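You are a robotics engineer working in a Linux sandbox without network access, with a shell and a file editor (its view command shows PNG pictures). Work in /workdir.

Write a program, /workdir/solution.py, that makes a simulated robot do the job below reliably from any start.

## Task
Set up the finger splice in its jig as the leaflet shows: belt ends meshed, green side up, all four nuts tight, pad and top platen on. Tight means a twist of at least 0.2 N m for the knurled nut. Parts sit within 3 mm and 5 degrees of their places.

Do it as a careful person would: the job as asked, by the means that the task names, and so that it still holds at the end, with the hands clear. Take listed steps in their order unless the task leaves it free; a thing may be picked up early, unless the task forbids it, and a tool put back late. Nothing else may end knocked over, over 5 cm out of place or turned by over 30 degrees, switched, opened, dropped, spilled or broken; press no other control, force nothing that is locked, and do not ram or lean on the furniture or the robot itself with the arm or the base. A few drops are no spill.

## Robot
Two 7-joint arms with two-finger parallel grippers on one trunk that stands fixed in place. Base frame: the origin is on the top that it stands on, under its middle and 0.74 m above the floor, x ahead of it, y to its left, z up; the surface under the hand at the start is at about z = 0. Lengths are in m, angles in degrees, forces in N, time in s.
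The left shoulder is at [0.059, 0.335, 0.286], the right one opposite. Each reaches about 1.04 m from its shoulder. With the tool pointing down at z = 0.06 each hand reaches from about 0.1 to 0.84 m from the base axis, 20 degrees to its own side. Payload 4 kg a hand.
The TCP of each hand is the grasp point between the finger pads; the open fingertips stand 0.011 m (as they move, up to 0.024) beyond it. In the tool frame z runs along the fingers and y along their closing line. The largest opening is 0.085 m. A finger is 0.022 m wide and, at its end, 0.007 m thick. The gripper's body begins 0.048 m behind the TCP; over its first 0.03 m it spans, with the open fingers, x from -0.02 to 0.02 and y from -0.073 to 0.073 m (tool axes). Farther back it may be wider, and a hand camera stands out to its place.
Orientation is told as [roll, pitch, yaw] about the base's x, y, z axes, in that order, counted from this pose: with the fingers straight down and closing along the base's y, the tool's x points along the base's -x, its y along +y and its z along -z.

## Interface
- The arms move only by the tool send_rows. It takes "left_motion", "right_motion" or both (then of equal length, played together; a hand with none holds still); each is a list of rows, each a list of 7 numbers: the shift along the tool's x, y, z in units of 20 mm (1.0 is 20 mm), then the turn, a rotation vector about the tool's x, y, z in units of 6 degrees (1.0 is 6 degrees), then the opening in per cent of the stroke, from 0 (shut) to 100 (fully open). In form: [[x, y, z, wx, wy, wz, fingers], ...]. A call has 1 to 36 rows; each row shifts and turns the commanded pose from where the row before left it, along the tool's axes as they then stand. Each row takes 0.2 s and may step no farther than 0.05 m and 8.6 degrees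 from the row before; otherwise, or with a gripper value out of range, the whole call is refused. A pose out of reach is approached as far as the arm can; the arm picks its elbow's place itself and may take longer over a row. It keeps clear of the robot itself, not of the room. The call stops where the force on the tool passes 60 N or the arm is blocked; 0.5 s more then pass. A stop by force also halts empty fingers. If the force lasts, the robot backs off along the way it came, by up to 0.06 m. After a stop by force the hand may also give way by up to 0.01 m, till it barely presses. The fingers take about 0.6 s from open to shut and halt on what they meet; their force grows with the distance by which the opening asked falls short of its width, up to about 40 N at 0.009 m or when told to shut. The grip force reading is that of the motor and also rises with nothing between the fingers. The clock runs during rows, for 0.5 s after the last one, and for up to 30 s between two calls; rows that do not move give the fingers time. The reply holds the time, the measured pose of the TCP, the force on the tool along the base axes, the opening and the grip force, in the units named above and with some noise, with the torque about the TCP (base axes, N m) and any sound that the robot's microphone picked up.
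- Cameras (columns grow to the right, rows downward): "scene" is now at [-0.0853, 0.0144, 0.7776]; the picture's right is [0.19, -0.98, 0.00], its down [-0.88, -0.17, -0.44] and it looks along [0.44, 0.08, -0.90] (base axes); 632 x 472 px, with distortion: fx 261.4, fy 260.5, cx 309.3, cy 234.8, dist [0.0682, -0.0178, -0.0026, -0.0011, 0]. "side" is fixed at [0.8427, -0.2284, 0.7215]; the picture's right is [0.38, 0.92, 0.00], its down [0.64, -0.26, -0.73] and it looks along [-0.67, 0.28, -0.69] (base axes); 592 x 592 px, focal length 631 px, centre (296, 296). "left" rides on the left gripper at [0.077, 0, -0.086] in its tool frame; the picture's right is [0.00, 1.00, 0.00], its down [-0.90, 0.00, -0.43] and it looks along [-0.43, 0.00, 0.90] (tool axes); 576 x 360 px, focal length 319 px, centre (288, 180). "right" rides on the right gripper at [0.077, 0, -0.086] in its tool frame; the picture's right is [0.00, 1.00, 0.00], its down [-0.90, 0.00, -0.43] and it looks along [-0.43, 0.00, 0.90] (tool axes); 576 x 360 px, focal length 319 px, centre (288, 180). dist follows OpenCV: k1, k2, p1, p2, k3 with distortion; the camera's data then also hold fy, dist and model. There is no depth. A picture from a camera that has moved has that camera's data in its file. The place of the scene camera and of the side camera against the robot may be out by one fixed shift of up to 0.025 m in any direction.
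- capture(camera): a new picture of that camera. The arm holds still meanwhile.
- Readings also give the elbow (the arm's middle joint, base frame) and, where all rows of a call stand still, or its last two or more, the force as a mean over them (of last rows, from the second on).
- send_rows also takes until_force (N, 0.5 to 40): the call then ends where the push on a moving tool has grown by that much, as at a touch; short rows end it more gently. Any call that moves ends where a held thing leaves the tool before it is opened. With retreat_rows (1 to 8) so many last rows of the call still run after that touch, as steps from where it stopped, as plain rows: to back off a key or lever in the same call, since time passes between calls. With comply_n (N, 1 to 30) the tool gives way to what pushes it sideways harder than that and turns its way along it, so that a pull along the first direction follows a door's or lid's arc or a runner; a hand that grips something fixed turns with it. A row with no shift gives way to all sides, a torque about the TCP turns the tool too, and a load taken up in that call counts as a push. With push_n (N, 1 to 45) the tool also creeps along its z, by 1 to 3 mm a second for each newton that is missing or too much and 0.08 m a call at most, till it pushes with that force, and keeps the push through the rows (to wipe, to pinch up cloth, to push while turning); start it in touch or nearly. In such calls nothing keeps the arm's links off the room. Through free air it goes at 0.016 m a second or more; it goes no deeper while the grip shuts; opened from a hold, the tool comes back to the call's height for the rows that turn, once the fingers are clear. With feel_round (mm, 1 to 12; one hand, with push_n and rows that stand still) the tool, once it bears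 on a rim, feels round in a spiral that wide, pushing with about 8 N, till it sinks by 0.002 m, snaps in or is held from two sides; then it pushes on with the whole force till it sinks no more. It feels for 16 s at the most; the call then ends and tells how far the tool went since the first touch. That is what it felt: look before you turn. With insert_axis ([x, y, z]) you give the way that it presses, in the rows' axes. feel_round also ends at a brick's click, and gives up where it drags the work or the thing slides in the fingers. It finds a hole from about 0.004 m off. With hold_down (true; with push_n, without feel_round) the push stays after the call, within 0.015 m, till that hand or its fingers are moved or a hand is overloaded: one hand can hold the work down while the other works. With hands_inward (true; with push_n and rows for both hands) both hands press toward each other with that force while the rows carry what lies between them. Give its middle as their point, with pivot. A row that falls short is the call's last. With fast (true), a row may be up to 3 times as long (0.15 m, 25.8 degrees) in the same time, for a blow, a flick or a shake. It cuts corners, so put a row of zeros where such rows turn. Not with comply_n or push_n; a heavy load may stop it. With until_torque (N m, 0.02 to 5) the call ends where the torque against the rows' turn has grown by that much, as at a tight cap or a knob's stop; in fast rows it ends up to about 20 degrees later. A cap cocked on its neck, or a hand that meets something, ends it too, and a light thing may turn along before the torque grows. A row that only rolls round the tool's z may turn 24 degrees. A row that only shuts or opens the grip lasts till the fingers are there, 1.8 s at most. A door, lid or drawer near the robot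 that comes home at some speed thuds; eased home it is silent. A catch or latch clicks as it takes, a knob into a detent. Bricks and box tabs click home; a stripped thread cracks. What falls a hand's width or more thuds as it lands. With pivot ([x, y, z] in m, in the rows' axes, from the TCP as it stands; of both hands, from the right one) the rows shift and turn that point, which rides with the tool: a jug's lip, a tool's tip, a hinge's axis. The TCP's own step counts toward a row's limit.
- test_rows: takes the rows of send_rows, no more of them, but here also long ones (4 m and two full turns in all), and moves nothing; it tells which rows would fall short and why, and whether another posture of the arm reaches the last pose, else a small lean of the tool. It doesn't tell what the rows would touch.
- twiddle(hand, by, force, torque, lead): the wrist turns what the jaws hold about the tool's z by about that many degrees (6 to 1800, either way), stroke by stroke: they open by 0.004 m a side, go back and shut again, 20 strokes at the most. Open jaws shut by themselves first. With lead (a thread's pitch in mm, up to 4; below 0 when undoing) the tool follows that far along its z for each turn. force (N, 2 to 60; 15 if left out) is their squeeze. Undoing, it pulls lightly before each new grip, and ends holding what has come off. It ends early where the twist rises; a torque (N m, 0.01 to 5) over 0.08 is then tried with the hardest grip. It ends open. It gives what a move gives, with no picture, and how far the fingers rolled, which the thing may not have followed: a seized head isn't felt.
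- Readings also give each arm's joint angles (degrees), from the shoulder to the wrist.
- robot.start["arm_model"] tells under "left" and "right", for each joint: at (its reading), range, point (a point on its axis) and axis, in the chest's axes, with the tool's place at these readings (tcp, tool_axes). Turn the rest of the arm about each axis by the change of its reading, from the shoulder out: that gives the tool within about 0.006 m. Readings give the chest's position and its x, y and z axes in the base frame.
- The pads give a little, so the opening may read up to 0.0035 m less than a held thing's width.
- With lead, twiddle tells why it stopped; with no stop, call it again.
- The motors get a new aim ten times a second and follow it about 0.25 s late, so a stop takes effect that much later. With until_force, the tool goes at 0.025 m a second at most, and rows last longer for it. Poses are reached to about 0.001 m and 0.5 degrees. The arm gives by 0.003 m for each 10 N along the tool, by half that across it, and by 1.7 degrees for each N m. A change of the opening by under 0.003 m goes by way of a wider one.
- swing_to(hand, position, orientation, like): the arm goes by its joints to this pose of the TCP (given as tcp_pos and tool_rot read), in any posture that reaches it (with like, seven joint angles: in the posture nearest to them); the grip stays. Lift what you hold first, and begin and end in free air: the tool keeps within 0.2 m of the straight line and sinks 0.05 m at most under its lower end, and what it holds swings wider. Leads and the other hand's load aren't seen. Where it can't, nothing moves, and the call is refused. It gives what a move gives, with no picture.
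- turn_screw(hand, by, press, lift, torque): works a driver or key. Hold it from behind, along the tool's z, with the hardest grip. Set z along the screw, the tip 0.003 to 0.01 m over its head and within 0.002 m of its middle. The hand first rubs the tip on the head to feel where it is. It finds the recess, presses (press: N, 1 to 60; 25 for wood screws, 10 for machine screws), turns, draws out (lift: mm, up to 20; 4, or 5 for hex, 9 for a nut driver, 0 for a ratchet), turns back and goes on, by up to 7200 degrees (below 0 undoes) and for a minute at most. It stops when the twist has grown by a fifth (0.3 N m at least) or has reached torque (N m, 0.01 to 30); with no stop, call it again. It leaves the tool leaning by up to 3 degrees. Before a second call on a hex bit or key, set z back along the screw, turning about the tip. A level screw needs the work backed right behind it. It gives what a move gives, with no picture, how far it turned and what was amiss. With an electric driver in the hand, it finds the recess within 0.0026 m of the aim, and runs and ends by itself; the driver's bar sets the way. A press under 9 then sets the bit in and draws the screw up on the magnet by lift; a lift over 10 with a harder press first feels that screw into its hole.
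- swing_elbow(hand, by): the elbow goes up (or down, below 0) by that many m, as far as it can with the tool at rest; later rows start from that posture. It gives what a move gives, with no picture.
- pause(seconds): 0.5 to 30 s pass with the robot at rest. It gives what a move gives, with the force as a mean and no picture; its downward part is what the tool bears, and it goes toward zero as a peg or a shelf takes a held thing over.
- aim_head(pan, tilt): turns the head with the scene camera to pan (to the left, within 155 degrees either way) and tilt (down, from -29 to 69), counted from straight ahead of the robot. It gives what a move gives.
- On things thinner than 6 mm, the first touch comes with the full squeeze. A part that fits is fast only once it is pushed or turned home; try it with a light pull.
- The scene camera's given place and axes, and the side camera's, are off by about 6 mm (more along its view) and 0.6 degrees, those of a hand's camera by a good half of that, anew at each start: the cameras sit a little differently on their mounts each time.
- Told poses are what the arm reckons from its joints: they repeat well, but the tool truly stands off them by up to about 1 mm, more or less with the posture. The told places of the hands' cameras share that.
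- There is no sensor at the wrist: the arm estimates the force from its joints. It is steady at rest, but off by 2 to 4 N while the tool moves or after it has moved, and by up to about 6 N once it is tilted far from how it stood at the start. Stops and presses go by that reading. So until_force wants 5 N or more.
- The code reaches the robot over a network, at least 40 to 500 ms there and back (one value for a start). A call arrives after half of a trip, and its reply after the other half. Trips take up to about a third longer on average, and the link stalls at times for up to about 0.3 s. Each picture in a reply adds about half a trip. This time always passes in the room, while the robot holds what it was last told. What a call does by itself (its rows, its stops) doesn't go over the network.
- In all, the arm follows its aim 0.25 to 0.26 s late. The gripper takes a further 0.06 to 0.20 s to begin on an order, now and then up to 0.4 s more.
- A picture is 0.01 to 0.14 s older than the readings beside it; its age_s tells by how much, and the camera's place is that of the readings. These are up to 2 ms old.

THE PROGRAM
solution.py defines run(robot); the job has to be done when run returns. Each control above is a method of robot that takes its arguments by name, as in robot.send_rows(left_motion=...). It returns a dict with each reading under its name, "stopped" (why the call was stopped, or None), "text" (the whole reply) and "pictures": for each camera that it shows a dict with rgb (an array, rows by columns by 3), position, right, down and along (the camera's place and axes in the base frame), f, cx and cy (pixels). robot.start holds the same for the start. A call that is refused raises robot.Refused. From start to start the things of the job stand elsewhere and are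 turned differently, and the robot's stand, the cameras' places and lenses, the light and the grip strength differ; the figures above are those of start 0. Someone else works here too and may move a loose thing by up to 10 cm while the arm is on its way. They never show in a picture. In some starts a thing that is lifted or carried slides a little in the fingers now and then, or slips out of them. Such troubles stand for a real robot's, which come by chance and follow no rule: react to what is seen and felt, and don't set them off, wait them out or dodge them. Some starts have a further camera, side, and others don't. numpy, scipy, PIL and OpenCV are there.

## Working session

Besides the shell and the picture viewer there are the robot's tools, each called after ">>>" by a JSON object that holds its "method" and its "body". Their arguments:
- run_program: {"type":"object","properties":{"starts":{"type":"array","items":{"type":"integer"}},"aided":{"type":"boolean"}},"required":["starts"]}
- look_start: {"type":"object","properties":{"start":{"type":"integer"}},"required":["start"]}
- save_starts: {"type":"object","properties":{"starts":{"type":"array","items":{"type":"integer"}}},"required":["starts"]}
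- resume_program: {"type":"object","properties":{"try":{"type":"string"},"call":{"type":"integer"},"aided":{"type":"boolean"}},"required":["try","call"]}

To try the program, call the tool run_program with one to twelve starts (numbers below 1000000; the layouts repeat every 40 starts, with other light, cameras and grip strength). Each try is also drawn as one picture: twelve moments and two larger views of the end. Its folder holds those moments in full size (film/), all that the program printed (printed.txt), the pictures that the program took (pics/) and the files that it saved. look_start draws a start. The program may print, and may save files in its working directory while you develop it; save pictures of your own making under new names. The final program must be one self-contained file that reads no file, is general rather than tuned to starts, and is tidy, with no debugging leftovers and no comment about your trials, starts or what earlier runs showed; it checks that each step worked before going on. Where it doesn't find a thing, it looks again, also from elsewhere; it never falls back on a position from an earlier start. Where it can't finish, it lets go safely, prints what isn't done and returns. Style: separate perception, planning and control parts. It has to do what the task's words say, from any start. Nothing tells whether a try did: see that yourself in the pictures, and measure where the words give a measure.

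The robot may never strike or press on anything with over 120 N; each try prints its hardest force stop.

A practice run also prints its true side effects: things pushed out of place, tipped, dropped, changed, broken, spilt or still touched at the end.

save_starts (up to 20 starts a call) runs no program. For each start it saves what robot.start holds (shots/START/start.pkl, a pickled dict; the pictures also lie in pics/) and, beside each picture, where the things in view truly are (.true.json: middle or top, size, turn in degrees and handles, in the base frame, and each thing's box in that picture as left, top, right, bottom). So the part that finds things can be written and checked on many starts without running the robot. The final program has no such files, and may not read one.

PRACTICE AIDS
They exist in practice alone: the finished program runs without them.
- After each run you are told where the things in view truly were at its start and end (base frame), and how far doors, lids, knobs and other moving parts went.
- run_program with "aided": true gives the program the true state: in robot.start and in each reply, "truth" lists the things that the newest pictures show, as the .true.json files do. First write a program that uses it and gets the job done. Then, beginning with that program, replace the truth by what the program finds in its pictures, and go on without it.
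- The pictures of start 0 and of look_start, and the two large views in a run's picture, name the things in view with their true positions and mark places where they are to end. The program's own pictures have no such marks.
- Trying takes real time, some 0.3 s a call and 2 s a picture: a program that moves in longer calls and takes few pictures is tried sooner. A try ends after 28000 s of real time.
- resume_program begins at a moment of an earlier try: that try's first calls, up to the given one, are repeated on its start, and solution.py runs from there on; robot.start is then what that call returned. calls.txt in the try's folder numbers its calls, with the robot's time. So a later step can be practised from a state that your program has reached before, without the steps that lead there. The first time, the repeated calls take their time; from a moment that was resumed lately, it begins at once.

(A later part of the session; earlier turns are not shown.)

>>> {"method": "run_program", "body": {"starts": [1,2,7,10,12,13,21,25]}}

```text
start 1: the program ran to its end; ended at 546 s after 359 calls; force stops 0; side effects: none; picture: runs/014_start1/film.png
truly, at the start (base frame, m): lower platen middle [0.181, -0.332, 0.005], turned -27.0 degrees; fingered belt end middle [0.268, 0.22, 0.017], turned -90.0 degrees; fingered belt end middle [0.342, 0.22, 0.017], turned -90.0 degrees; clamp bar middle [0.46, -0.006, 0.005], turned -53.0 degrees; clamp bar middle [0.353, -0.468, 0.005], turned 111.0 degrees; silicone pad middle [0.392, -0.384, 0.015], turned -88.0 degrees; top platen middle [0.439, -0.258, 0.019], turned -133.0 degrees; knurled nut middle [0.178, 0.131, 0.008], turned 140.0 degrees; knurled nut middle [0.464, 0.087, 0.008], turned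 44.0 degrees; knurled nut middle [0.226, -0.109, 0.008], turned -50.0 degrees; knurled nut middle [0.28, -0.27, 0.008], turned 97.0 degrees; leaflet middle [0.636, -0.11, 0.133], turned -96.0 degrees
truly, at the end (base frame, m): lower platen middle [0.32, -0.07, 0.015], turned 90.0 degrees; fingered belt end middle [0.341, 0.002, 0.04], turned 169.0 degrees; fingered belt end middle [0.32, -0.009, 0.023], turned -90.0 degrees; clamp bar middle [0.46, -0.006, 0.005], turned -53.0 degrees; clamp bar middle [0.353, -0.468, 0.005], turned 111.0 degrees; silicone pad middle [0.392, -0.384, 0.015], turned -88.0 degrees; top platen middle [0.439, -0.258, 0.019], turned -133.0 degrees; knurled nut middle [0.178, 0.131, 0.008], turned 140.0 degrees; knurled nut middle [0.464, 0.087, 0.008], turned 44.0 degrees; knurled nut middle [0.226, -0.109, 0.008], turned -50.0 degrees; knurled nut middle [0.28, -0.27, 0.008], turned 97.0 degrees
51 Trying again: DROP lower platen.
152 Trying again: DROP belt end.
185 Trying again: the belt end is not between the fingers.
209 Trying again: the belt end is not between the fingers.
359 Stopped, as no belt end was found in reach. Not done: belt end not in place, clamp bar not in place, clamp bar not in place, nut not in place, nut not in place, nut not in place, nut not in place, pad not in place, top platen not in place.

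start 2: the program ran to its end; ended at 964 s after 530 calls; force stops 2, the hardest at 61 N; side effects: none; picture: runs/014_start2/film.png
truly, at the start (base frame, m): lower platen middle [0.182, -0.175, 0.005], turned 160.0 degrees; fingered belt end middle [0.268, 0.32, 0.017], turned -90.0 degrees; fingered belt end middle [0.342, 0.32, 0.017], turned -90.0 degrees; clamp bar middle [0.167, 0.422, 0.005], turned 6.0 degrees; clamp bar middle [0.242, -0.435, 0.005], turned 20.0 degrees; silicone pad middle [0.39, -0.28, 0.015], turned -90.0 degrees; top platen middle [0.457, 0.006, 0.019], turned 89.0 degrees; knurled nut middle [0.477, 0.072, 0.008], turned 118.0 degrees; knurled nut middle [0.452, 0.234, 0.008], turned 101.0 degrees; knurled nut middle [0.416, -0.343, 0.008], turned -116.0 degrees; knurled nut middle [0.265, -0.201, 0.008], turned 24.0 degrees; leaflet middle [0.635, 0.04, 0.133], turned -94.0 degrees
truly, at the end (base frame, m): lower platen middle [0.32, 0.03, 0.015], turned -90.0 degrees; fingered belt end middle [0.172, 0.152, 0.003], turned -91.0 degrees; fingered belt end middle [0.295, 0.054, 0.03], turned -44.0 degrees; clamp bar middle [0.167, 0.422, 0.005], turned 6.0 degrees; clamp bar middle [0.242, -0.435, 0.005], turned 20.0 degrees; silicone pad middle [0.39, -0.28, 0.015], turned -90.0 degrees; top platen middle [0.457, 0.006, 0.019], turned 89.0 degrees; knurled nut middle [0.477, 0.072, 0.008], turned 118.0 degrees; knurled nut middle [0.452, 0.234, 0.008], turned 101.0 degrees; knurled nut middle [0.416, -0.343, 0.008], turned -116.0 degrees; knurled nut middle [0.265, -0.201, 0.008], turned 24.0 degrees
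49 Trying again: DROP lower platen.
119 Trying again: DROP belt end.
148 Trying again: the belt end slipped out of the left hand.
165 Trying again: the fingers did not hold the belt end.
200 Trying again: the belt end met something over the jig.
235 Trying again: the belt end met something over the jig.
272 Trying again: the belt end met something over the jig.
308 Trying again: the belt end met something over the jig.
345 Trying again: the belt end met something over the jig.
382 Trying again: the belt end met something over the jig.
419 Trying again: the belt end met something over the jig.
470 Trying again: the right arm did not get where it was sent.
517 Trying again: the right arm did not get where it was sent.
530 Stopped, as the belt end could not be put in its place. Not done: belt end not in place, belt end not in place, clamp bar not in place, clamp bar not in place, nut not in place, nut not in place, nut not in place, nut not in place, pad not in place, top platen not in place.

start 7: the program ran to its end; ended at 1061 s after 673 calls; force stops 0; side effects: none; picture: runs/014_start7/film.png
truly, at the start (base frame, m): lower platen middle [0.237, -0.339, 0.005], turned 52.0 degrees; fingered belt end middle [0.268, 0.32, 0.017], turned -90.0 degrees; fingered belt end middle [0.342, 0.32, 0.017], turned -90.0 degrees; clamp bar middle [0.453, 0.21, 0.005], turned 80.0 degrees; clamp bar middle [0.376, -0.367, 0.005], turned 53.0 degrees; silicone pad middle [0.39, -0.283, 0.015], turned -90.0 degrees; top platen middle [0.28, -0.17, 0.019], turned -88.0 degrees; knurled nut middle [0.338, 0.447, 0.008], turned -153.0 degrees; knurled nut middle [0.455, 0.07, 0.008], turned 83.0 degrees; knurled nut middle [0.423, 0.02, 0.008],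 turned -154.0 degrees; knurled nut middle [0.208, 0.03, 0.008], turned -128.0 degrees; leaflet middle [0.606, -0.046, 0.133], turned -92.0 degrees
truly, at the end (base frame, m): lower platen middle [0.32, 0.03, 0.015], turned -90.0 degrees; fingered belt end middle [0.32, -0.029, 0.022], turned 90.0 degrees; fingered belt end middle [0.32, 0.09, 0.022], turned -90.0 degrees; clamp bar middle [0.321, 0.108, 0.03], turned 90.0 degrees; clamp bar middle [0.32, -0.048, 0.03], turned 90.0 degrees; silicone pad middle [0.32, 0.03, 0.027], turned -90.0 degrees; top platen middle [0.32, 0.03, 0.049], turned -90.0 degrees; knurled nut middle [0.355, -0.048, 0.046], turned 8.0 degrees; knurled nut middle [0.285, -0.048, 0.046], turned -30.0 degrees; knurled nut middle [0.285, 0.108, 0.046], turned 102.0 degrees; knurled nut middle [0.355, 0.108, 0.046], turned 111.0 degrees
55 Trying again: DROP lower platen.
120 Trying again: DROP belt end.
176 Trying again: DROP belt end.
246 Trying again: DROP clamp bar.
308 Trying again: the clamp bar slipped out of the right hand.
326 Trying again: DROP clamp bar.
422 Trying again: DROP nut.
478 Trying again: DROP nut.
545 Trying again: DROP pad.
580 Trying again: the pad slipped out of the left hand.
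621 Trying again: DROP top platen.
673 The splice is set up.

start 10: the program ran to its end; ended at 981 s after 562 calls; force stops 0; side effects: none; picture: runs/014_start10/film.png
truly, at the start (base frame, m): lower platen middle [0.428, -0.037, 0.005], turned 158.0 degrees; fingered belt end middle [0.268, 0.42, 0.017], turned -90.0 degrees; fingered belt end middle [0.342, 0.42, 0.017], turned -90.0 degrees; clamp bar middle [0.455, 0.39, 0.005], turned 82.0 degrees; clamp bar middle [0.26, -0.387, 0.005], turned 25.0 degrees; silicone pad middle [0.39, -0.18, 0.015], turned -90.0 degrees; top platen middle [0.195, 0.04, 0.019], turned 156.0 degrees; knurled nut middle [0.361, 0.618, 0.008], turned 136.0 degrees; knurled nut middle [0.496, 0.45, 0.008], turned -36.0 degrees; knurled nut middle [0.289, -0.177, 0.008], turned 45.0 degrees; knurled nut middle [0.42, -0.272, 0.008], turned -142.0 degrees; leaflet middle [0.612, 0.111, 0.133], turned -83.0 degrees
truly, at the end (base frame, m): lower platen middle [0.32, 0.13, 0.015], turned 90.0 degrees; fingered belt end middle [0.32, 0.07, 0.023], turned 90.0 degrees; fingered belt end middle [0.32, 0.191, 0.023], turned -90.0 degrees; clamp bar middle [0.32, 0.052, 0.03], turned 90.0 degrees; clamp bar middle [0.32, 0.208, 0.03], turned -90.0 degrees; silicone pad middle [0.39, -0.18, 0.015], turned -90.0 degrees; top platen middle [0.195, 0.04, 0.019], turned 156.0 degrees; knurled nut middle [0.355, 0.208, 0.046], turned -35.0 degrees; knurled nut middle [0.285, 0.208, 0.046], turned 163.0 degrees; knurled nut middle [0.458, 0.137, 0.013], turned 119.0 degrees; knurled nut middle [0.285, 0.052, 0.046], turned 160.0 degrees
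61 Trying again: DROP lower platen.
156 Trying again: DROP belt end.
227 Trying again: DROP clamp bar.
277 Trying again: DROP clamp bar.
356 Trying again: DROP nut.
562 Stopped, as no nut was found in reach. Not done: nut not in place, pad not in place, top platen not in place, nut not tight.

start 12: the program ran to its end; ended at 1189 s after 732 calls; force stops 0; side effects: none; picture: runs/014_start12/film.png
truly, at the start (base frame, m): lower platen middle [0.428, -0.181, 0.005], turned -168.0 degrees; fingered belt end middle [0.268, 0.32, 0.017], turned -90.0 degrees; fingered belt end middle [0.342, 0.32, 0.017], turned -90.0 degrees; clamp bar middle [0.229, 0.429, 0.005], turned 88.0 degrees; clamp bar middle [0.354, -0.402, 0.005], turned -71.0 degrees; silicone pad middle [0.39, -0.28, 0.015], turned -90.0 degrees; top platen middle [0.442, -0.003, 0.019], turned 125.0 degrees; knurled nut middle [0.46, 0.281, 0.008], turned -83.0 degrees; knurled nut middle [0.399, 0.444, 0.008], turned -158.0 degrees; knurled nut middle [0.381, -0.462, 0.008], turned -53.0 degrees; knurled nut middle [0.288, -0.246, 0.008], turned 80.0 degrees; leaflet middle [0.639, 0.059, 0.133], turned -89.0 degrees; green belting coil middle [0.635, 0.55, 0.02], turned -60.0 degrees
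truly, at the end (base frame, m): lower platen middle [0.32, 0.03, 0.015], turned -90.0 degrees; fingered belt end middle [0.32, -0.03, 0.023], turned 90.0 degrees; fingered belt end middle [0.32, 0.091, 0.023], turned -90.0 degrees; clamp bar middle [0.32, -0.048, 0.034], turned -90.0 degrees; clamp bar middle [0.321, 0.107, 0.03], turned -90.0 degrees; silicone pad middle [0.39, -0.28, 0.015], turned -90.0 degrees; top platen middle [0.442, -0.003, 0.019], turned 125.0 degrees; knurled nut middle [0.144, 0.083, 0.013], turned -151.0 degrees; knurled nut middle [0.144, -0.027, 0.013], turned 89.0 degrees; knurled nut middle [0.355, 0.108, 0.046], turned -102.0 degrees; knurled nut middle [0.285, 0.108, 0.046], turned -32.0 degrees
52 Trying again: DROP lower platen.
150 Trying again: DROP belt end.
258 Trying again: DROP clamp bar.
323 Trying again: DROP nut.
375 Trying again: DROP nut.
434 Trying again: DROP nut.
447 Trying again: the nut is not between the fingers.
490 Trying again: the nut is not between the fingers.
505 Trying again: the fingers did not hold the nut.
519 Trying again: the nut is not between the fingers.
555 Trying again: the fingers did not hold the nut.
732 Stopped, as no nut was found in reach. Not done: nut not in place, nut not in place, pad not in place, top platen not in place.

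start 13: the program ran to its end; ended at 651 s after 427 calls; force stops 0; side effects: none; picture: runs/014_start13/film.png
truly, at the start (base frame, m): lower platen middle [0.197, 0.029, 0.005], turned 2.0 degrees; fingered belt end middle [0.268, 0.27, 0.017], turned -90.0 degrees; fingered belt end middle [0.342, 0.27, 0.017], turned -90.0 degrees; clamp bar middle [0.432, 0.012, 0.005], turned -70.0 degrees; clamp bar middle [0.53, -0.361, 0.005], turned -66.0 degrees; silicone pad middle [0.39, -0.33, 0.015], turned -90.0 degrees; top platen middle [0.143, -0.231, 0.019], turned -11.0 degrees; knurled nut middle [0.501, 0.295, 0.008], turned -38.0 degrees; knurled nut middle [0.23, 0.12, 0.008], turned -34.0 degrees; knurled nut middle [0.157, -0.048, 0.008], turned 1.0 degrees; knurled nut middle [0.385, -0.226, 0.008], turned 133.0 degrees; leaflet middle [0.613, 0.024, 0.133], turned -93.0 degrees
truly, at the end (base frame, m): lower platen middle [0.32, -0.02, 0.015], turned -91.0 degrees; fingered belt end middle [0.32, -0.08, 0.023], turned 90.0 degrees; fingered belt end middle [0.32, 0.041, 0.023], turned -90.0 degrees; clamp bar middle [0.39, 0.046, 0.005], turned 174.0 degrees; clamp bar middle [0.321, 0.058, 0.03], turned -90.0 degrees; silicone pad middle [0.39, -0.33, 0.015], turned -90.0 degrees; top platen middle [0.143, -0.231, 0.019], turned -11.0 degrees; knurled nut middle [0.501, 0.295, 0.008], turned -38.0 degrees; knurled nut middle [0.23, 0.12, 0.008], turned -34.0 degrees; knurled nut middle [0.157, -0.048, 0.008], turned 1.0 degrees; knurled nut middle [0.385, -0.226, 0.008], turned 133.0 degrees
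51 Trying again: DROP lower platen.
119 Trying again: DROP belt end.
217 Trying again: DROP clamp bar.
283 Trying again: DROP clamp bar.
427 Stopped, as no clamp bar was found in reach. Not done: clamp bar not in place, nut not in place, nut not in place, nut not in place, nut not in place, pad not in place, top platen not in place.

start 21: the program ran to its end; ended at 675 s after 433 calls; force stops 0; side effects: none; picture: runs/014_start21/film.png
truly, at the start (base frame, m): lower platen middle [0.234, -0.175, 0.005], turned -5.0 degrees; fingered belt end middle [0.268, 0.32, 0.017], turned -90.0 degrees; fingered belt end middle [0.342, 0.32, 0.017], turned -90.0 degrees; clamp bar middle [0.165, 0.123, 0.005], turned 151.0 degrees; clamp bar middle [0.191, -0.285, 0.005], turned 142.0 degrees; silicone pad middle [0.389, -0.279, 0.015], turned -87.0 degrees; top platen middle [0.358, -0.2, 0.019], turned 82.0 degrees; knurled nut middle [0.42, 0.156, 0.008], turned -117.0 degrees; knurled nut middle [0.564, 0.247, 0.008], turned -80.0 degrees; knurled nut middle [0.236, 0.003, 0.008], turned 77.0 degrees; knurled nut middle [0.272, -0.329, 0.008], turned 6.0 degrees; leaflet middle [0.598, -0.043, 0.133], turned -102.0 degrees
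truly, at the end (base frame, m): lower platen middle [0.32, 0.03, 0.015], turned 90.0 degrees; fingered belt end middle [0.32, -0.031, 0.023], turned 90.0 degrees; fingered belt end middle [0.32, 0.091, 0.023], turned -90.0 degrees; clamp bar middle [0.32, 0.108, 0.03], turned 90.0 degrees; clamp bar middle [0.271, -0.164, 0.01], turned -131.0 degrees; silicone pad middle [0.389, -0.279, 0.015], turned -87.0 degrees; top platen middle [0.358, -0.2, 0.019], turned 82.0 degrees; knurled nut middle [0.421, 0.156, 0.008], turned -117.0 degrees; knurled nut middle [0.564, 0.247, 0.008], turned -80.0 degrees; knurled nut middle [0.236, 0.003, 0.008], turned 77.0 degrees; knurled nut middle [0.272, -0.329, 0.008], turned 6.0 degrees
50 Trying again: DROP lower platen.
114 Trying again: DROP belt end.
177 Trying again: DROP belt end.
244 Trying again: DROP clamp bar.
287 Trying again: DROP clamp bar.
433 Stopped, as no clamp bar was found in reach. Not done: clamp bar not in place, nut not in place, nut not in place, nut not in place, nut not in place, pad not in place, top platen not in place.

start 25: the program ran to its end; ended at 1296 s after 739 calls; force stops 0; side effects: none; picture: runs/014_start25/film.png
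truly, at the start (base frame, m): lower platen middle [0.446, -0.116, 0.005], turned -42.0 degrees; fingered belt end middle [0.268, 0.17, 0.017], turned -90.0 degrees; fingered belt end middle [0.342, 0.17, 0.017], turned -90.0 degrees; clamp bar middle [0.493, 0.192, 0.005], turned -147.0 degrees; clamp bar middle [0.354, -0.345, 0.005], turned -124.0 degrees; silicone pad middle [0.39, -0.43, 0.015], turned -90.0 degrees; top platen middle [0.187, -0.119, 0.019], turned 176.0 degrees; knurled nut middle [0.423, 0.012, 0.008], turned -85.0 degrees; knurled nut middle [0.481, 0.013, 0.008], turned -51.0 degrees; knurled nut middle [0.329, -0.539, 0.008], turned -23.0 degrees; knurled nut middle [0.273, -0.455, 0.008], turned -122.0 degrees; leaflet middle [0.624, -0.1, 0.133], turned -89.0 degrees
truly, at the end (base frame, m): lower platen middle [0.32, -0.12, 0.015], turned 90.0 degrees; fingered belt end middle [0.32, -0.181, 0.022], turned 90.0 degrees; fingered belt end middle [0.32, -0.06, 0.022], turned -89.0 degrees; clamp bar middle [0.32, -0.043, 0.03], turned 90.0 degrees; clamp bar middle [0.32, -0.198, 0.03], turned -90.0 degrees; silicone pad middle [0.32, -0.12, 0.028], turned -90.0 degrees; top platen middle [0.263, -0.088, 0.043], turned 90.0 degrees; knurled nut middle [0.285, -0.042, 0.046], turned -154.0 degrees; knurled nut middle [0.355, -0.042, 0.046], turned 69.0 degrees; knurled nut middle [0.285, -0.198, 0.046], turned -166.0 degrees; knurled nut middle [0.355, -0.198, 0.046], turned 9.0 degrees
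49 Trying again: DROP lower platen.
115 Trying again: DROP belt end.
184 Trying again: DROP belt end.
203 Trying again: the fingers did not hold the belt end.
254 Trying again: no belt end stayed where it was seen.
322 Trying again: DROP clamp bar.
390 Trying again: DROP clamp bar.
489 Trying again: DROP nut.
530 Trying again: the nut is not between the fingers.
624 Trying again: DROP top platen.
739 Stopped, as no top platen was found in reach. Not done: top platen not in place.
```

```bash
cd /workdir/dev; for s in 1 2 10 12 13 21 25; do echo "== $s"; n=$(grep -n "DROP" ../runs/014_start$s/log.txt | tail -1 | cut -d: -f1); tail -n +$n ../runs/014_start$s/log.txt | grep -v "feel\|fit_jig\|fit_held\|best_fit\|work_on\|recover" | head -12 | cut -c1-250; done
```

```text
== 1
152   227  ** Trying again: DROP belt end.
155   229   sits = False
156   229   note = 0.25 [('clamp', 460, -8, 0, 12), ('top p', 442, -259, 0, 12), ('nut', 279, -268, 0), ('nut', 430, -29, 0), ('nut', 177, 133, 0), ('belt ', 340, 7, 19), ('nut', 224, -107, 0), ('nut', 461, 85, 0, 6)]
159   233   note = 0.25 [('clamp', 460, -8, 0, 12), ('top p', 442, -259, 0, 12), ('nut', 279, -268, 0), ('nut', 430, -29, 0), ('nut', 177, 133, 0), ('belt ', 340, 7, 19), ('nut', 224, -107, 0), ('nut', 461, 85, 0, 6), ('belt ', 340, 4, 40)]
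161   233   plan_for = left FETCH [340.3   4.5  40.   39.5   1.3 169.2]  lean 39 play 0.007 at [27. -5.  9.] legs 1 [ 63.  33.   6.  98.  -4.  50. -55.]
163   238   note = 0.17 [('clamp', 460, -8, 0, 12), ('nut', 430, -29, 0), ('nut', 177, 133, 0), ('belt ', 340, 7, 19), ('nut', 224, -107, 0), ('nut', 461, 85, 0, 6)]
165   238   plan_for = left FETCH [340.5   7.3  20.   -0.    0.  166.5]  lean 0 play 0.007 at [-40.   0.  22.] legs 1 [ 53.  27.   3. 109.  -2.  44. -38.]
167   240   note = 0.17 [('nut', 177, 133, 0), ('nut', 224, -107, 0), ('belt ', 305, 12, 10), ('clamp', 459, -5, -1), ('nut', 463, 88, 0)]
167   240   exact = (array([ 15. ,   1.5, -20. ,  -0. ,   0. ,   1.4]), 0)
168   240   plan_for = none
169   240   plan_for = none
172   247   note = 0.3 [('clamp', 354, -463, 0, 12), ('pad', 389, -380, 12, 12), ('top p', 442, -259, 0, 12), ('nut', 279, -268, 0), ('nut', 177, 133, 0), ('nut', 224, -107, 0), ('belt ', 305, 12, 10), ('clamp', 459, -5, -1), ('nut', 463, 88, 0), ('b
== 2
119   223  ** Trying again: DROP belt end.
122   226   sits = False
123   226   note = 0.25 [('nut', 169, 387, 0, 15), ('top p', 465, 5, 0, 15), ('nut', 264, -201, 0), ('belt ', 268, 315, 13), ('nut', 452, 233, 0), ('nut', 478, 71, 0)]
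126   232   note = 0.25 [('top p', 465, 5, 0, 15), ('nut', 264, -201, 0), ('belt ', 268, 315, 13), ('nut', 452, 233, 0), ('nut', 478, 71, 0), ('belt ', 360, 173, 4)]
128   232   plan_for = left FETCH [360.3 173.4   4.8  -1.1  19.3 117.8]  lean 10 play 0.007 at [ 2.  0. 24.] legs 1 [ 65.  24.  18. 114. -11.  43. -40.]
130   239   note = 0.17 [('top p', 465, 5, 0, 15), ('belt ', 268, 315, 13), ('nut', 478, 71, 0), ('belt ', 375, 136, 14), ('nut', 452, 234, 0)]
130   239   exact = None
130   239   plan_for = none
132   239   plan_for = left FETCH [375.6 136.5  14.8  -4.7  26.9 -62.4]  lean 0 play 0.007 at [ 0.  0. 22.] legs 1 [ 10.  29.  -6. 113. -14.  49.  54.]
134   245   note = 0.17 [('top p', 465, 5, 0, 15), ('belt ', 268, 315, 13), ('nut', 478, 71, 0), ('belt ', 375, 137, 14), ('nut', 453, 234, 0)]
136   245   plan_for = left FETCH [375.7 137.3  14.2  -5.8  27.4 -62.2]  lean 0 play 0.007 at [ 0.  0. 22.] legs 1 [ 17.  40.  -4.  95. -12.  69.  47.]
139   255   exact = (array([ 0.4, -0.1,  0.3, -2.9,  0.5, -0.2]), 0)
== 10
356   614  ** Trying again: DROP nut.
358   616   nut_on = None
359   616   note = 0.25 [('nut', 379, 60, 0, 6), ('pad', 389, -179, 11), ('nut90', 460, 138, 0)]
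362   621   note = 0.25 [('nut', 379, 60, 0, 6), ('nut90', 460, 138, 0)]
363   621   plan_for = left seat [358.5 614.2   0.    0.    0.    0. ]  lean 0 play 0.007 at [ 0.  0. 29.] legs 1 [ 53.  17.  17. 126.  -8.  38. -30.]
365   627   note = 0.17 [('nut', 360, 617, 0)]
366   627   plan_for = left seat [360.4 617.4   0.    0.   -0.   -0. ]  lean 0 play 0.0025 at [ 0.  0. 29.] legs 1 [-28.  31.  22. 111. -17.  41.  45.]
369   633   exact = (array([ 0.1, -0.2,  0. , -0. , -0. ,  0. ]), 0)
373   639   shut = True 0.0252
380   651   wind_back = [  63.   28.   56.  129.  -38.   39. -109.]
389   670   start_nut = True [ 0.3 -0.2  3.8]
396   684   plan_for = right seat [ 418.  -270.8    0.     0.     0.     0. ]  lean 0 play 0.007 at [ 0.  0. 29.] legs 1 [-38.  22.  41.  80. -14.  84.  14.]
== 12
434   711  ** Trying again: DROP nut.
437   714   note = 0.25 [('top p', 442, -3, 0), ('nut180', 476, 129, 0), ('nut180', 478, 284, 0)]
439   714   plan_for = left FETCH [478.6 284.8   0.    0.   -0.    0. ] 180 lean 40 play 0.007 at [ 0. 13. 27.] legs 1 [ 29.  29.  22. 114. -16.  40. -15.]
441   720   note = 0.17 [('nut180', 476, 129, 0), ('nut', 476, 148, 0, 4), ('nut180', 479, 284, 0)]
444   723   plan_for = left FETCH [479.1 284.5   0.   -0.   -0.    0. ] 180 lean 40 play 0.007 at [ 0. 13. 27.] legs 1 [-14.  42.  12. 106. -50.  64. -30.]
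447   728   exact = (array([ 0. ,  6.4,  0.1, 12.9,  0.7,  0.1]), 180)
447   728  ** Trying again: the nut is not between the fingers.
450   734   note = 0.25 [('top p', 442, -3, 0), ('nut180', 476, 129, 0), ('nut180', 479, 284, 0), ('top p', 436, -28, 0, 5)]
453   737   plan_for = left FETCH [479.2 284.    0.   -0.   -0.   -0. ] 180 lean 30 play 0.007 at [-5.  9. 28.] legs 1 [-14.  42.  12. 106. -50.  65. -30.]
455   740   note = 0.17 [('nut', 479, 133, 0), ('nut180', 479, 284, 0)]
458   743   plan_for = left FETCH [479.6 284.5   0.   -0.   -0.   -0. ] 180 lean 30 play 0.007 at [-5.  9. 28.] legs 1 [ -5.  31.  15. 124. -67.  40. -44.]
461   749   exact = (array([-0.3,  0. ,  0. , -0. ,  0. ,  0. ]), 180)
== 13
283   415  ** Trying again: DROP clamp bar.
286   418   sits = False
287   418   note = 0.25 [('nut', 506, 304, 0, 15), ('nut', 157, -47, 0), ('nut', 229, 120, 0), ('nut', 387, -228, 0, 4), ('clamp', 389, 47, 0)]
290   421   note = 0.25 [('nut', 157, -47, 0), ('nut', 229, 120, 0), ('nut', 387, -228, 0, 4), ('clamp', 390, 48, 0), ('clamp', 390, 44, 19), ('top p', 140, -236, 0, 5)]
291   421   plan_for = right seat [390.5  44.3  20.    0.    0.   84.2]  lean 0 play 0.007 at [-10.   0.  27.] legs 1 [ 49.  25.  -4. 112.   3.  44. -54.]
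293   427   note = 0.17 [('nut', 229, 120, 0), ('clamp', 390, 46, 0), ('clamp', 390, 44, 0)]
294   427   plan_for = none
295   427   plan_for = none
298   432   note = 0.3 [('nut', 506, 304, 0, 15), ('pad', 397, -335, 12, 14), ('nut', 157, -47, 0), ('nut', 229, 120, 0), ('nut', 387, -228, 0, 4), ('top p', 140, -236, 0, 5), ('clamp', 390, 46, 0), ('clamp', 390, 44, 0)]
299   432   plan_for = none
302   436   note = 0.25 [('nut', 157, -47, 0), ('nut', 229, 120, 0), ('nut', 387, -228, 0, 4), ('top p', 140, -236, 0, 5), ('clamp', 390, 46, 0), ('clamp', 390, 44, 0)]
303   436   plan_for = none
== 21
287   412  ** Trying again: DROP clamp bar.
290   414   sits = False
291   414   note = 0.25 [('nut', 271, -329, 0), ('clamp', 264, -166, 0, 6), ('nut', 236, 3, 0), ('pad', 389, -279, 11), ('top p', 358, -200, 0)]
294   419   note = 0.25 [('nut', 421, 156, 0), ('nut', 236, 3, 0), ('top p', 358, -200, 0), ('clamp', 264, -171, 0, 4)]
296   422   plan_for = left seat [ 264.9 -171.9    0.     0.     0.    26. ]  lean 0 play 0.007 at [ 0.  0. 27.] legs 1 [ 36.  26. -20. 113.  12.  43. -63.]
298   424   note = 0.17 [('nut', 236, 3, 0), ('pad', 389, -279, 11), ('nut', 272, -330, 0), ('pad', 379, -293, 0), ('top p', 358, -200, 0)]
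298   424   plan_for = none
298   424   plan_for = none
301   430   note = 0.3 [('nut', 421, 156, 0), ('nut', 559, 243, 0, 4), ('nut', 236, 3, 0), ('pad', 389, -279, 11), ('nut', 272, -330, 0), ('pad', 379, -293, 0), ('top p', 358, -200, 0), ('clamp', 270, -162, 0, 4)]
303   432   plan_for = left seat [ 270.9 -162.6    0.     0.     0.    24. ]  lean 0 play 0.007 at [ 0.  0. 27.] legs 1 [ 62.  35. -10.  69.   6.  76.  -4.]
305   436   note = 0.17 [('nut', 272, -330, 0), ('top p', 358, -200, 0), ('nut', 236, 2, 0), ('pad', 390, -279, 12, 4)]
305   436   plan_for = none
== 25
624  1076  ** Trying again: DROP top platen.
627  1078   sits = False
628  1078   note = 0.25 []
631  1081   note = 0.25 []
634  1088   note = 0.25 []
634  1088   plan_for = none
637  1094   note = 0.3 []
637  1094   plan_for = none
640  1097   note = 0.25 []
640  1097   plan_for = none
643  1104   note = 0.25 []
643  1104   plan_for = none
```

```bash
cd /workdir/dev; wc -l src/*; cat build.sh; cat src/1_geometry.py src/2_models.py
```

```text
   165 src/1_geometry.py
   172 src/2_models.py
   612 src/3_perception.py
   402 src/4_planning.py
   146 src/5_control.py
   512 src/6_job.py
   112 src/9_debug.py
  2121 total
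#!/bin/bash
# build.sh [final | inject N]
cd /workdir/dev/src
python3 - "$1" "$2" <<'P'
import glob,sys
parts=[open(f).read().rstrip('\n') for f in sorted(glob.glob('[1-6]_*.py'))]
s='\n\n\n'.join(parts)+'\n'
if sys.argv[1]!='final':
    d=open('9_debug.py').read()
    if sys.argv[1]=='inject': d=d.replace("globals().get('INJECT', 0)",sys.argv[2])
    s+=d
open('/workdir/solution.py','w').write(s); compile(s,'solution.py','exec'); print(len(s.splitlines()),'lines')
P
"""Sets up a finger splice in its jig, in the leaflet's order: lower platen, two meshed belt ends,
two clamp bars, four nuts, pad, top platen.

Parts of this file: geometry, models, perception, planning, control, the job.
Lengths are in m, angles in radians. A pose is a 4 x 4 matrix, in the base frame unless said otherwise.
"""
import collections
import contextlib
import itertools
import re
from dataclasses import dataclass, replace
from functools import cached_property, lru_cache

import cv2
import numpy as np
from scipy.ndimage import gaussian_filter1d, map_coordinates
from scipy.optimize import least_squares
from scipy.spatial.transform import Rotation

# ======================================================================================================
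# Geometry
# ======================================================================================================

MM = 1e-3
DEG = np.pi / 180
UP = np.array([0.0, 0.0, 1.0])
POINTING_DOWN = np.diag([-1.0, 1.0, -1.0])
norm = np.linalg.norm


def turn(vector):
    """Rotation matrix of a rotation vector."""
    return cv2.Rodrigues(np.array(vector, float))[0]


def turn_vector(matrix):
    return cv2.Rodrigues(np.array(matrix))[0].ravel()


def pose(position=(0, 0, 0), axes=None):
    result = np.eye(4)
    result[:3, 3] = position
    if axes is not None:
        result[:3, :3] = axes
    return result


def level_pose(x, y, z, yaw):
    return pose((x, y, z), turn(UP * yaw))


def small_pose(values):
    """Pose from a shift and a rotation vector."""
    return pose(values[:3], turn(values[3:]))


def inverse(frame):
    return pose(-frame[:3, :3].T @ frame[:3, 3], frame[:3, :3].T)


def apply(frame, points):
    return np.asarray(points) @ frame[:3, :3].T + frame[:3, 3]


def shifted(frame, shift):
    return pose(frame[:3, 3] + shift, frame[:3, :3])


def yaw_of(frame):
    return np.arctan2(frame[1, 0], frame[0, 0])


def slope_of(frame):
    """Angle between a frame's z axis and the vertical line."""
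    return np.arccos(min(1.0, abs(frame[2, 2])))


def gap(a, b):
    """Distance and angle between two poses."""
    return norm(a[:3, 3] - b[:3, 3]), norm(turn_vector(a[:3, :3].T @ b[:3, :3]))


def wrapped(angle):
    return (angle + np.pi) % (2 * np.pi) - np.pi


def ramp(value, zero, one):
    return np.clip((value - zero) / (one - zero), 0, 1)


def line(start, end, step=45 * MM, angle=8 * DEG):
    """Poses on the straight way from start (left out) to end."""
    shift = end[:3, 3] - start[:3, 3]
    spin = turn_vector(end[:3, :3] @ start[:3, :3].T)
    count = max(1, int(np.ceil(max(norm(shift) / step, norm(spin) / angle))))
    return [pose(start[:3, 3] + shift * k, turn(spin * k) @ start[:3, :3])
            for k in np.arange(1, count + 1) / count]


class Boxes:
    """A set of oriented boxes."""

    def __init__(self, centre=(), axes=(), half=()):
        self.centre = np.reshape(centre, (-1, 3))
        self.axes = np.reshape(axes, (-1, 3, 3))
        self.half = np.reshape(half, (-1, 3))

    @classmethod
    def spanning(cls, *spans):
        """Upright boxes, each given in mm as (x from, x to, y from, y to, z from, z to)."""
        spans = np.reshape(spans, (-1, 3, 2)) * MM
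        return cls(spans.mean(2), [np.eye(3)] * len(spans), abs(spans[..., 1] - spans[..., 0]) / 2)

    @classmethod
    def rod(cls, start, end, radius):
        along = (end - start) / norm(end - start)
        across = np.cross(along, np.eye(3)[np.argmin(abs(along))])
        across /= norm(across)
        axes = np.column_stack([across, np.cross(along, across), along])
        return cls((start + end) / 2, axes, (radius, radius, norm(end - start) / 2 + radius / 2))

    @classmethod
    def post(cls, x, y, radius, height):
        """An upright cylinder, as an octagon."""
        slab = cls((0, 0, height / 2), np.eye(3), (radius, 0.42 * radius, height / 2))
        return slab.at(*[level_pose(x, y, 0, k * 45 * DEG) for k in range(4)])

    def __add__(self, other):
        return Boxes(np.vstack([self.centre, other.centre]), np.vstack([self.axes, other.axes]),
                     np.vstack([self.half, other.half]))

    def at(self, *frames):
        """A copy of the set in each of these frames."""
        frames = np.array(frames)
        centre = np.einsum('fij,bj->fbi', frames[:, :3, :3], self.centre) + frames[:, None, :3, 3]
        axes = frames[:, None, :3, :3] @ self.axes
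        return Boxes(centre, axes, np.tile(self.half, (len(frames), 1)))

    def grown(self, margin):
        return Boxes(self.centre, self.axes, self.half + margin)

    def hide(self, eye, points):
        """For each point, whether a box lies between it and the eye."""
        hidden = np.zeros(len(points), bool)
        for centre, axes, half in zip(self.centre, self.axes, self.half):
            start, way = (eye - centre) @ axes, (points - eye) @ axes + 1e-12
            near, far = (-half * np.sign(way) - start) / way, (half * np.sign(way) - start) / way
            hidden |= np.maximum(near.max(1), 0) < np.minimum(far.min(1), 1)
        return hidden

    def touch(self, other):
        """Whether any box overlaps one of the other set (separating axes)."""
        reach = [(abs(boxes.axes) * boxes.half[:, None]).sum(2) for boxes in (self, other)]
        near = abs(self.centre[:, None] - other.centre) < reach[0][:, None] + reach[1]
        i, j = np.nonzero(near.all(2))
        if not len(i):
            return False
        a, b = self.axes[i].transpose(0, 2, 1), other.axes[j].transpose(0, 2, 1)
        tests = np.concatenate([a, b, np.cross(a[:, :, None], b[:, None]).reshape(-1, 9, 3)], 1)
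        size = sum((abs(tests @ boxes.axes[k]) * boxes.half[k][:, None]).sum(2)
                   for boxes, k in ((self, i), (other, j)))
        apart = abs(np.einsum('ptx,px->pt', tests, self.centre[i] - other.centre[j]))
        return bool((apart <= size + 1e-9).all(1).any())


# ======================================================================================================
# Models of the parts, the jig and the gripper
# ======================================================================================================

def rectangle(length, width):
    return np.array([(-1, -1), (1, -1), (1, 1), (-1, 1)]) * (length, width) * MM / 2


def circle(radius, count):
    angles = np.arange(count) * 2 * np.pi / count
    return radius * np.column_stack([np.cos(angles), np.sin(angles)])


@dataclass(frozen=True, eq=False)
class Kind:
    """A kind of part. Its frame lies under its middle, x along its length; the jaws close along y."""
    name: str
    colour: str
    outline: np.ndarray             # counter-clockwise
    height: float
    width: float
    solid: Boxes
    holes: tuple = ()               # their places along x
    bore: float = 7.2 * MM
    waist: float = 0.0              # height at which the outline begins
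    sides_alike: bool = True        # whether the sides have the colour of the top
    symmetry: int = 2               # turns about z that look alike; 0 for a round part
    stand: float = 0.0              # height of the stand that it is kept on
    tip_height: float = 2 * MM      # of the fingertips over its foot when it is held
    grip_places: tuple = (0.0,)     # along x, the best first
    spare_places: tuple = ()        # further ones, with which the fingers do not fit into the jig
    squeeze: float = 1.0            # share of the full grip
    tip: float = 0.0                # angle by which a nut has toppled about y


PLATE_GRIPS = (0.0, 12 * MM, -12 * MM, 24 * MM, -24 * MM)
KNOB = Boxes.spanning((-12, 12, -12, 12, 12, 38))
LOWER_PLATEN = Kind('lower platen', 'brown', rectangle(86, 56), 10 * MM, 56 * MM,
                    Boxes.spanning((-43, 43, -28, 28, 0, 10)), (-32 * MM, 32 * MM), grip_places=PLATE_GRIPS)
BELT = Kind('belt end', 'green',
            np.array([(-80.1, -20.1), (79.4, -20.1), (39.6, -6.7), (79.3, 6.7), (39.5, 20.1), (-80.1, 20.1)]) * MM,
            5.6 * MM, 40 * MM, Boxes.spanning((-79.5, 79.5, -20, 20, 0, 5)), waist=3.8 * MM, symmetry=1,
            stand=14 * MM, tip_height=-0.7 * MM, grip_places=(25 * MM,),
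            spare_places=(0.0, 15 * MM, -20 * MM, -40 * MM, -60 * MM))
BAR = Kind('clamp bar', 'yellow', rectangle(96, 20), 10 * MM, 20 * MM,
           Boxes.spanning((-48, 48, -10, 10, 0, 10)), (-35 * MM, 35 * MM),
           grip_places=(0.0, 10 * MM, -10 * MM, 20 * MM, -20 * MM, 34 * MM, -34 * MM))
NUT = Kind('nut', 'yellow', circle(12.6 * MM, 24), 16 * MM, 25.3 * MM,
           Boxes.spanning((-12, 12, -12, 12, 0, 16)), bore=6.4 * MM, waist=6 * MM, symmetry=0, tip_height=5 * MM)
PAD = Kind('pad', 'red', rectangle(86, 56), 5 * MM, 56 * MM, Boxes.spanning((-43, 43, -28, 28, 0, 5)),
           (-32 * MM, 32 * MM), stand=12 * MM, tip_height=0.4 * MM, grip_places=PLATE_GRIPS, squeeze=0.5)
TOP_PLATEN = Kind('top platen', 'metal', rectangle(86, 56), 12 * MM, 56 * MM,
                  Boxes.spanning((-43, 43, -28, 28, 0, 12)) + KNOB, (-32 * MM, 32 * MM), sides_alike=False,
                  grip_places=PLATE_GRIPS)
KINDS = (LOWER_PLATEN, BELT, BAR, NUT, PAD, TOP_PLATEN)

# A nut that has fallen may rest on its hub and rim, on its side or on its head.
NUT_HUB, NUT_HEAD = np.array([(7, 0, 6), (12.5, 6, 16)]) * MM       # radius, from z, to z
NUT_LEANING, NUT_ON_SIDE, NUT_ON_HEAD = (replace(NUT, tip=tip * DEG, symmetry=int(tip < 180), waist=0.0,
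                                                 height=height * MM) for tip, height in ((46, 25), (90, 25), (180, 16)))
NUTS = (NUT, NUT_LEANING, NUT_ON_SIDE, NUT_ON_HEAD)


def nut_at_rest(kind):
    """The pose of the nut itself in its kind's frame, which is level and lies under the middle of its head."""
    tipped = pose(axes=turn((0, kind.tip, 0)))
    corners = [(radius, 0, z) for radius, *heights in (NUT_HUB, NUT_HEAD) for z in heights]
    return shifted(tipped, (-NUT_HEAD[1:].mean() * np.sin(kind.tip), 0, -apply(tipped, corners)[:, 2].min()))


# The jig's frame lies under its middle, x along the belt.
SIGNS = (1, -1)
JIG_BASE = Boxes.spanning((-150, 150, -55, 55, 0, 10))
JIG_BEDS = Boxes.spanning(*[(52 * s, 104 * s, -45, 45, 10, 20) for s in SIGNS])
JIG_POSTS = Boxes.spanning(
    *[(75 * s, 81 * s, 32 * t, 38 * t, 20, 41) for s in SIGNS for t in SIGNS],          # studs
    *[(-3, 3, 29 * t, 35 * t, 10, 49) for t in SIGNS])                                  # pins
JIG_FITTINGS = JIG_POSTS + Boxes.spanning(
    *[(52 * s, 104 * s, 20.6 * t, 27 * t, 20, 24) for s in SIGNS for t in SIGNS],       # channel walls
    *[(142.3 * s, 150 * s, -12, 12, 10, 27) for s in SIGNS])                            # end stops
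JIG = JIG_BASE + JIG_BEDS + JIG_FITTINGS
PIN_TOP, STUD_TOP, BAR_TOP, STOP_TOP, CHANNEL_TOP = np.array([49, 41, 35, 27, 24]) * MM
JIG_LEVELS = tuple(np.array([10, 20, 25, 35]) * MM)     # on which a part that falls may come to lie
THREAD_START = 39.5 * MM            # a nut's foot when it rests on a stud's chamfer
PITCH = 1 * MM
FIRST_TURN = 285 * DEG

# The leaflet's frame lies under the middle of its lower edge; the sheet leans back along x.
SHEET = pose((0, 0, 3 * MM), turn((0, -62 * DEG, 0)))
LEAFLET = Boxes.spanning((0, 297, -210, 210, -40, 0)).at(SHEET) + Boxes.spanning((60, 195, -200, 200, 0, 110))
TRUNK = Boxes.post(0, 0, 48 * MM, 60 * MM) + Boxes.spanning((-70, 55, -32, 32, 60, 135), (-110, 15, -22, 22, 135, 850))

FULL_OPENING, HALF_FINGER = 85 * MM, 11 * MM
WRIST = np.array([0, 0, -310]) * MM


def finger_reach(opening):
    """How far the fingertips stand beyond the TCP; they swing on a link."""
    return np.sqrt(0.0571 ** 2 - (opening / 2 - 0.0049) ** 2) - 0.0323


def fingers(opening):
    """The fingers and their links in the tool frame."""
    y, z = opening / 2 / MM, finger_reach(opening) / MM
    pieces = ((11, 8, 12, 0), (11, 15, 38, 12), (16, 30, 75, 38))
    return Boxes.spanning(*[(-x, x, y * s, (y + thick) * s, z - back, z - front)
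                            for x, thick, back, front in pieces for s in SIGNS])


def gripper(opening):
    body = Boxes.spanning((-20, 20, -73, 73, -78, -48), (-42, 42, -45, 45, -150, -70),
                          (40, 102, -47, 47, -128, -76), (-46, 46, -46, 46, -350, -150))
    return fingers(opening) + body


@dataclass(eq=False)
class Part:
    """A loose part, as far as it is known."""
    kind: Kind
    pose: np.ndarray
    blur: float = 0.0               # how far off the pose may be

    @property
    def solid(self):
        return self.kind.solid.at(self.pose)

    @property
    def askew(self):
        """Whether it leans on something, as after a fall."""
        return slope_of(self.pose) > 5 * DEG


@dataclass(eq=False)
class Seat:
    """A part's place in the jig."""
    kind: Kind
    pose: np.ndarray                # in the jig's frame
    entry: float                    # height at which the part's foot first meets the jig
    way_in: tuple = ()              # poses that it passes on its way in, in the seat's frame
    filled: bool = False
    done: bool = False


def nose_down(back):
    """A belt end that is tilted about the tips of its teeth, and drawn back."""
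    tips = pose((BELT.outline[:, 0].max(), 0, 0))
    return shifted(tips @ pose(axes=turn((0, 4 * DEG, 0))) @ inverse(tips), (-back, 0, 0.8 * MM))


def jig_seats():
    """All seats, in the leaflet's order. The second belt end slides its teeth between those of the first."""
    across = 90 * DEG
    return [Seat(LOWER_PLATEN, level_pose(0, 0, 10 * MM, across), PIN_TOP),
            Seat(BELT, level_pose(60.3 * MM, 0, 20 * MM, np.pi), CHANNEL_TOP, (nose_down(0),)),
            Seat(BELT, level_pose(-60 * MM, 0, 20 * MM, 0), STOP_TOP, (nose_down(5 * MM), nose_down(0))),
            *[Seat(BAR, level_pose(78 * MM * s, 0, 25 * MM, across), STUD_TOP) for s in SIGNS],
            *[Seat(NUT, level_pose(78 * MM * s, 35 * MM * t, BAR_TOP, 0), STUD_TOP)
              for s in SIGNS for t in SIGNS],
            Seat(PAD, level_pose(0, 0, 25 * MM, across), PIN_TOP),
            Seat(TOP_PLATEN, level_pose(0, 0, 30 * MM, across), PIN_TOP)]


def like_poses(kind, frame, round_steps=12):
    """The poses in which a part looks the same."""
    count = kind.symmetry or round_steps
    return [frame @ level_pose(0, 0, 0, 2 * np.pi * k / count) for k in range(count)]


def nearest_like(symmetry, frame, wanted):
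    """The look-alike of frame that is turned most like wanted."""
    step = 2 * np.pi / symmetry
    return frame @ level_pose(0, 0, 0, round(yaw_of(inverse(frame) @ wanted) / step) * step)
```

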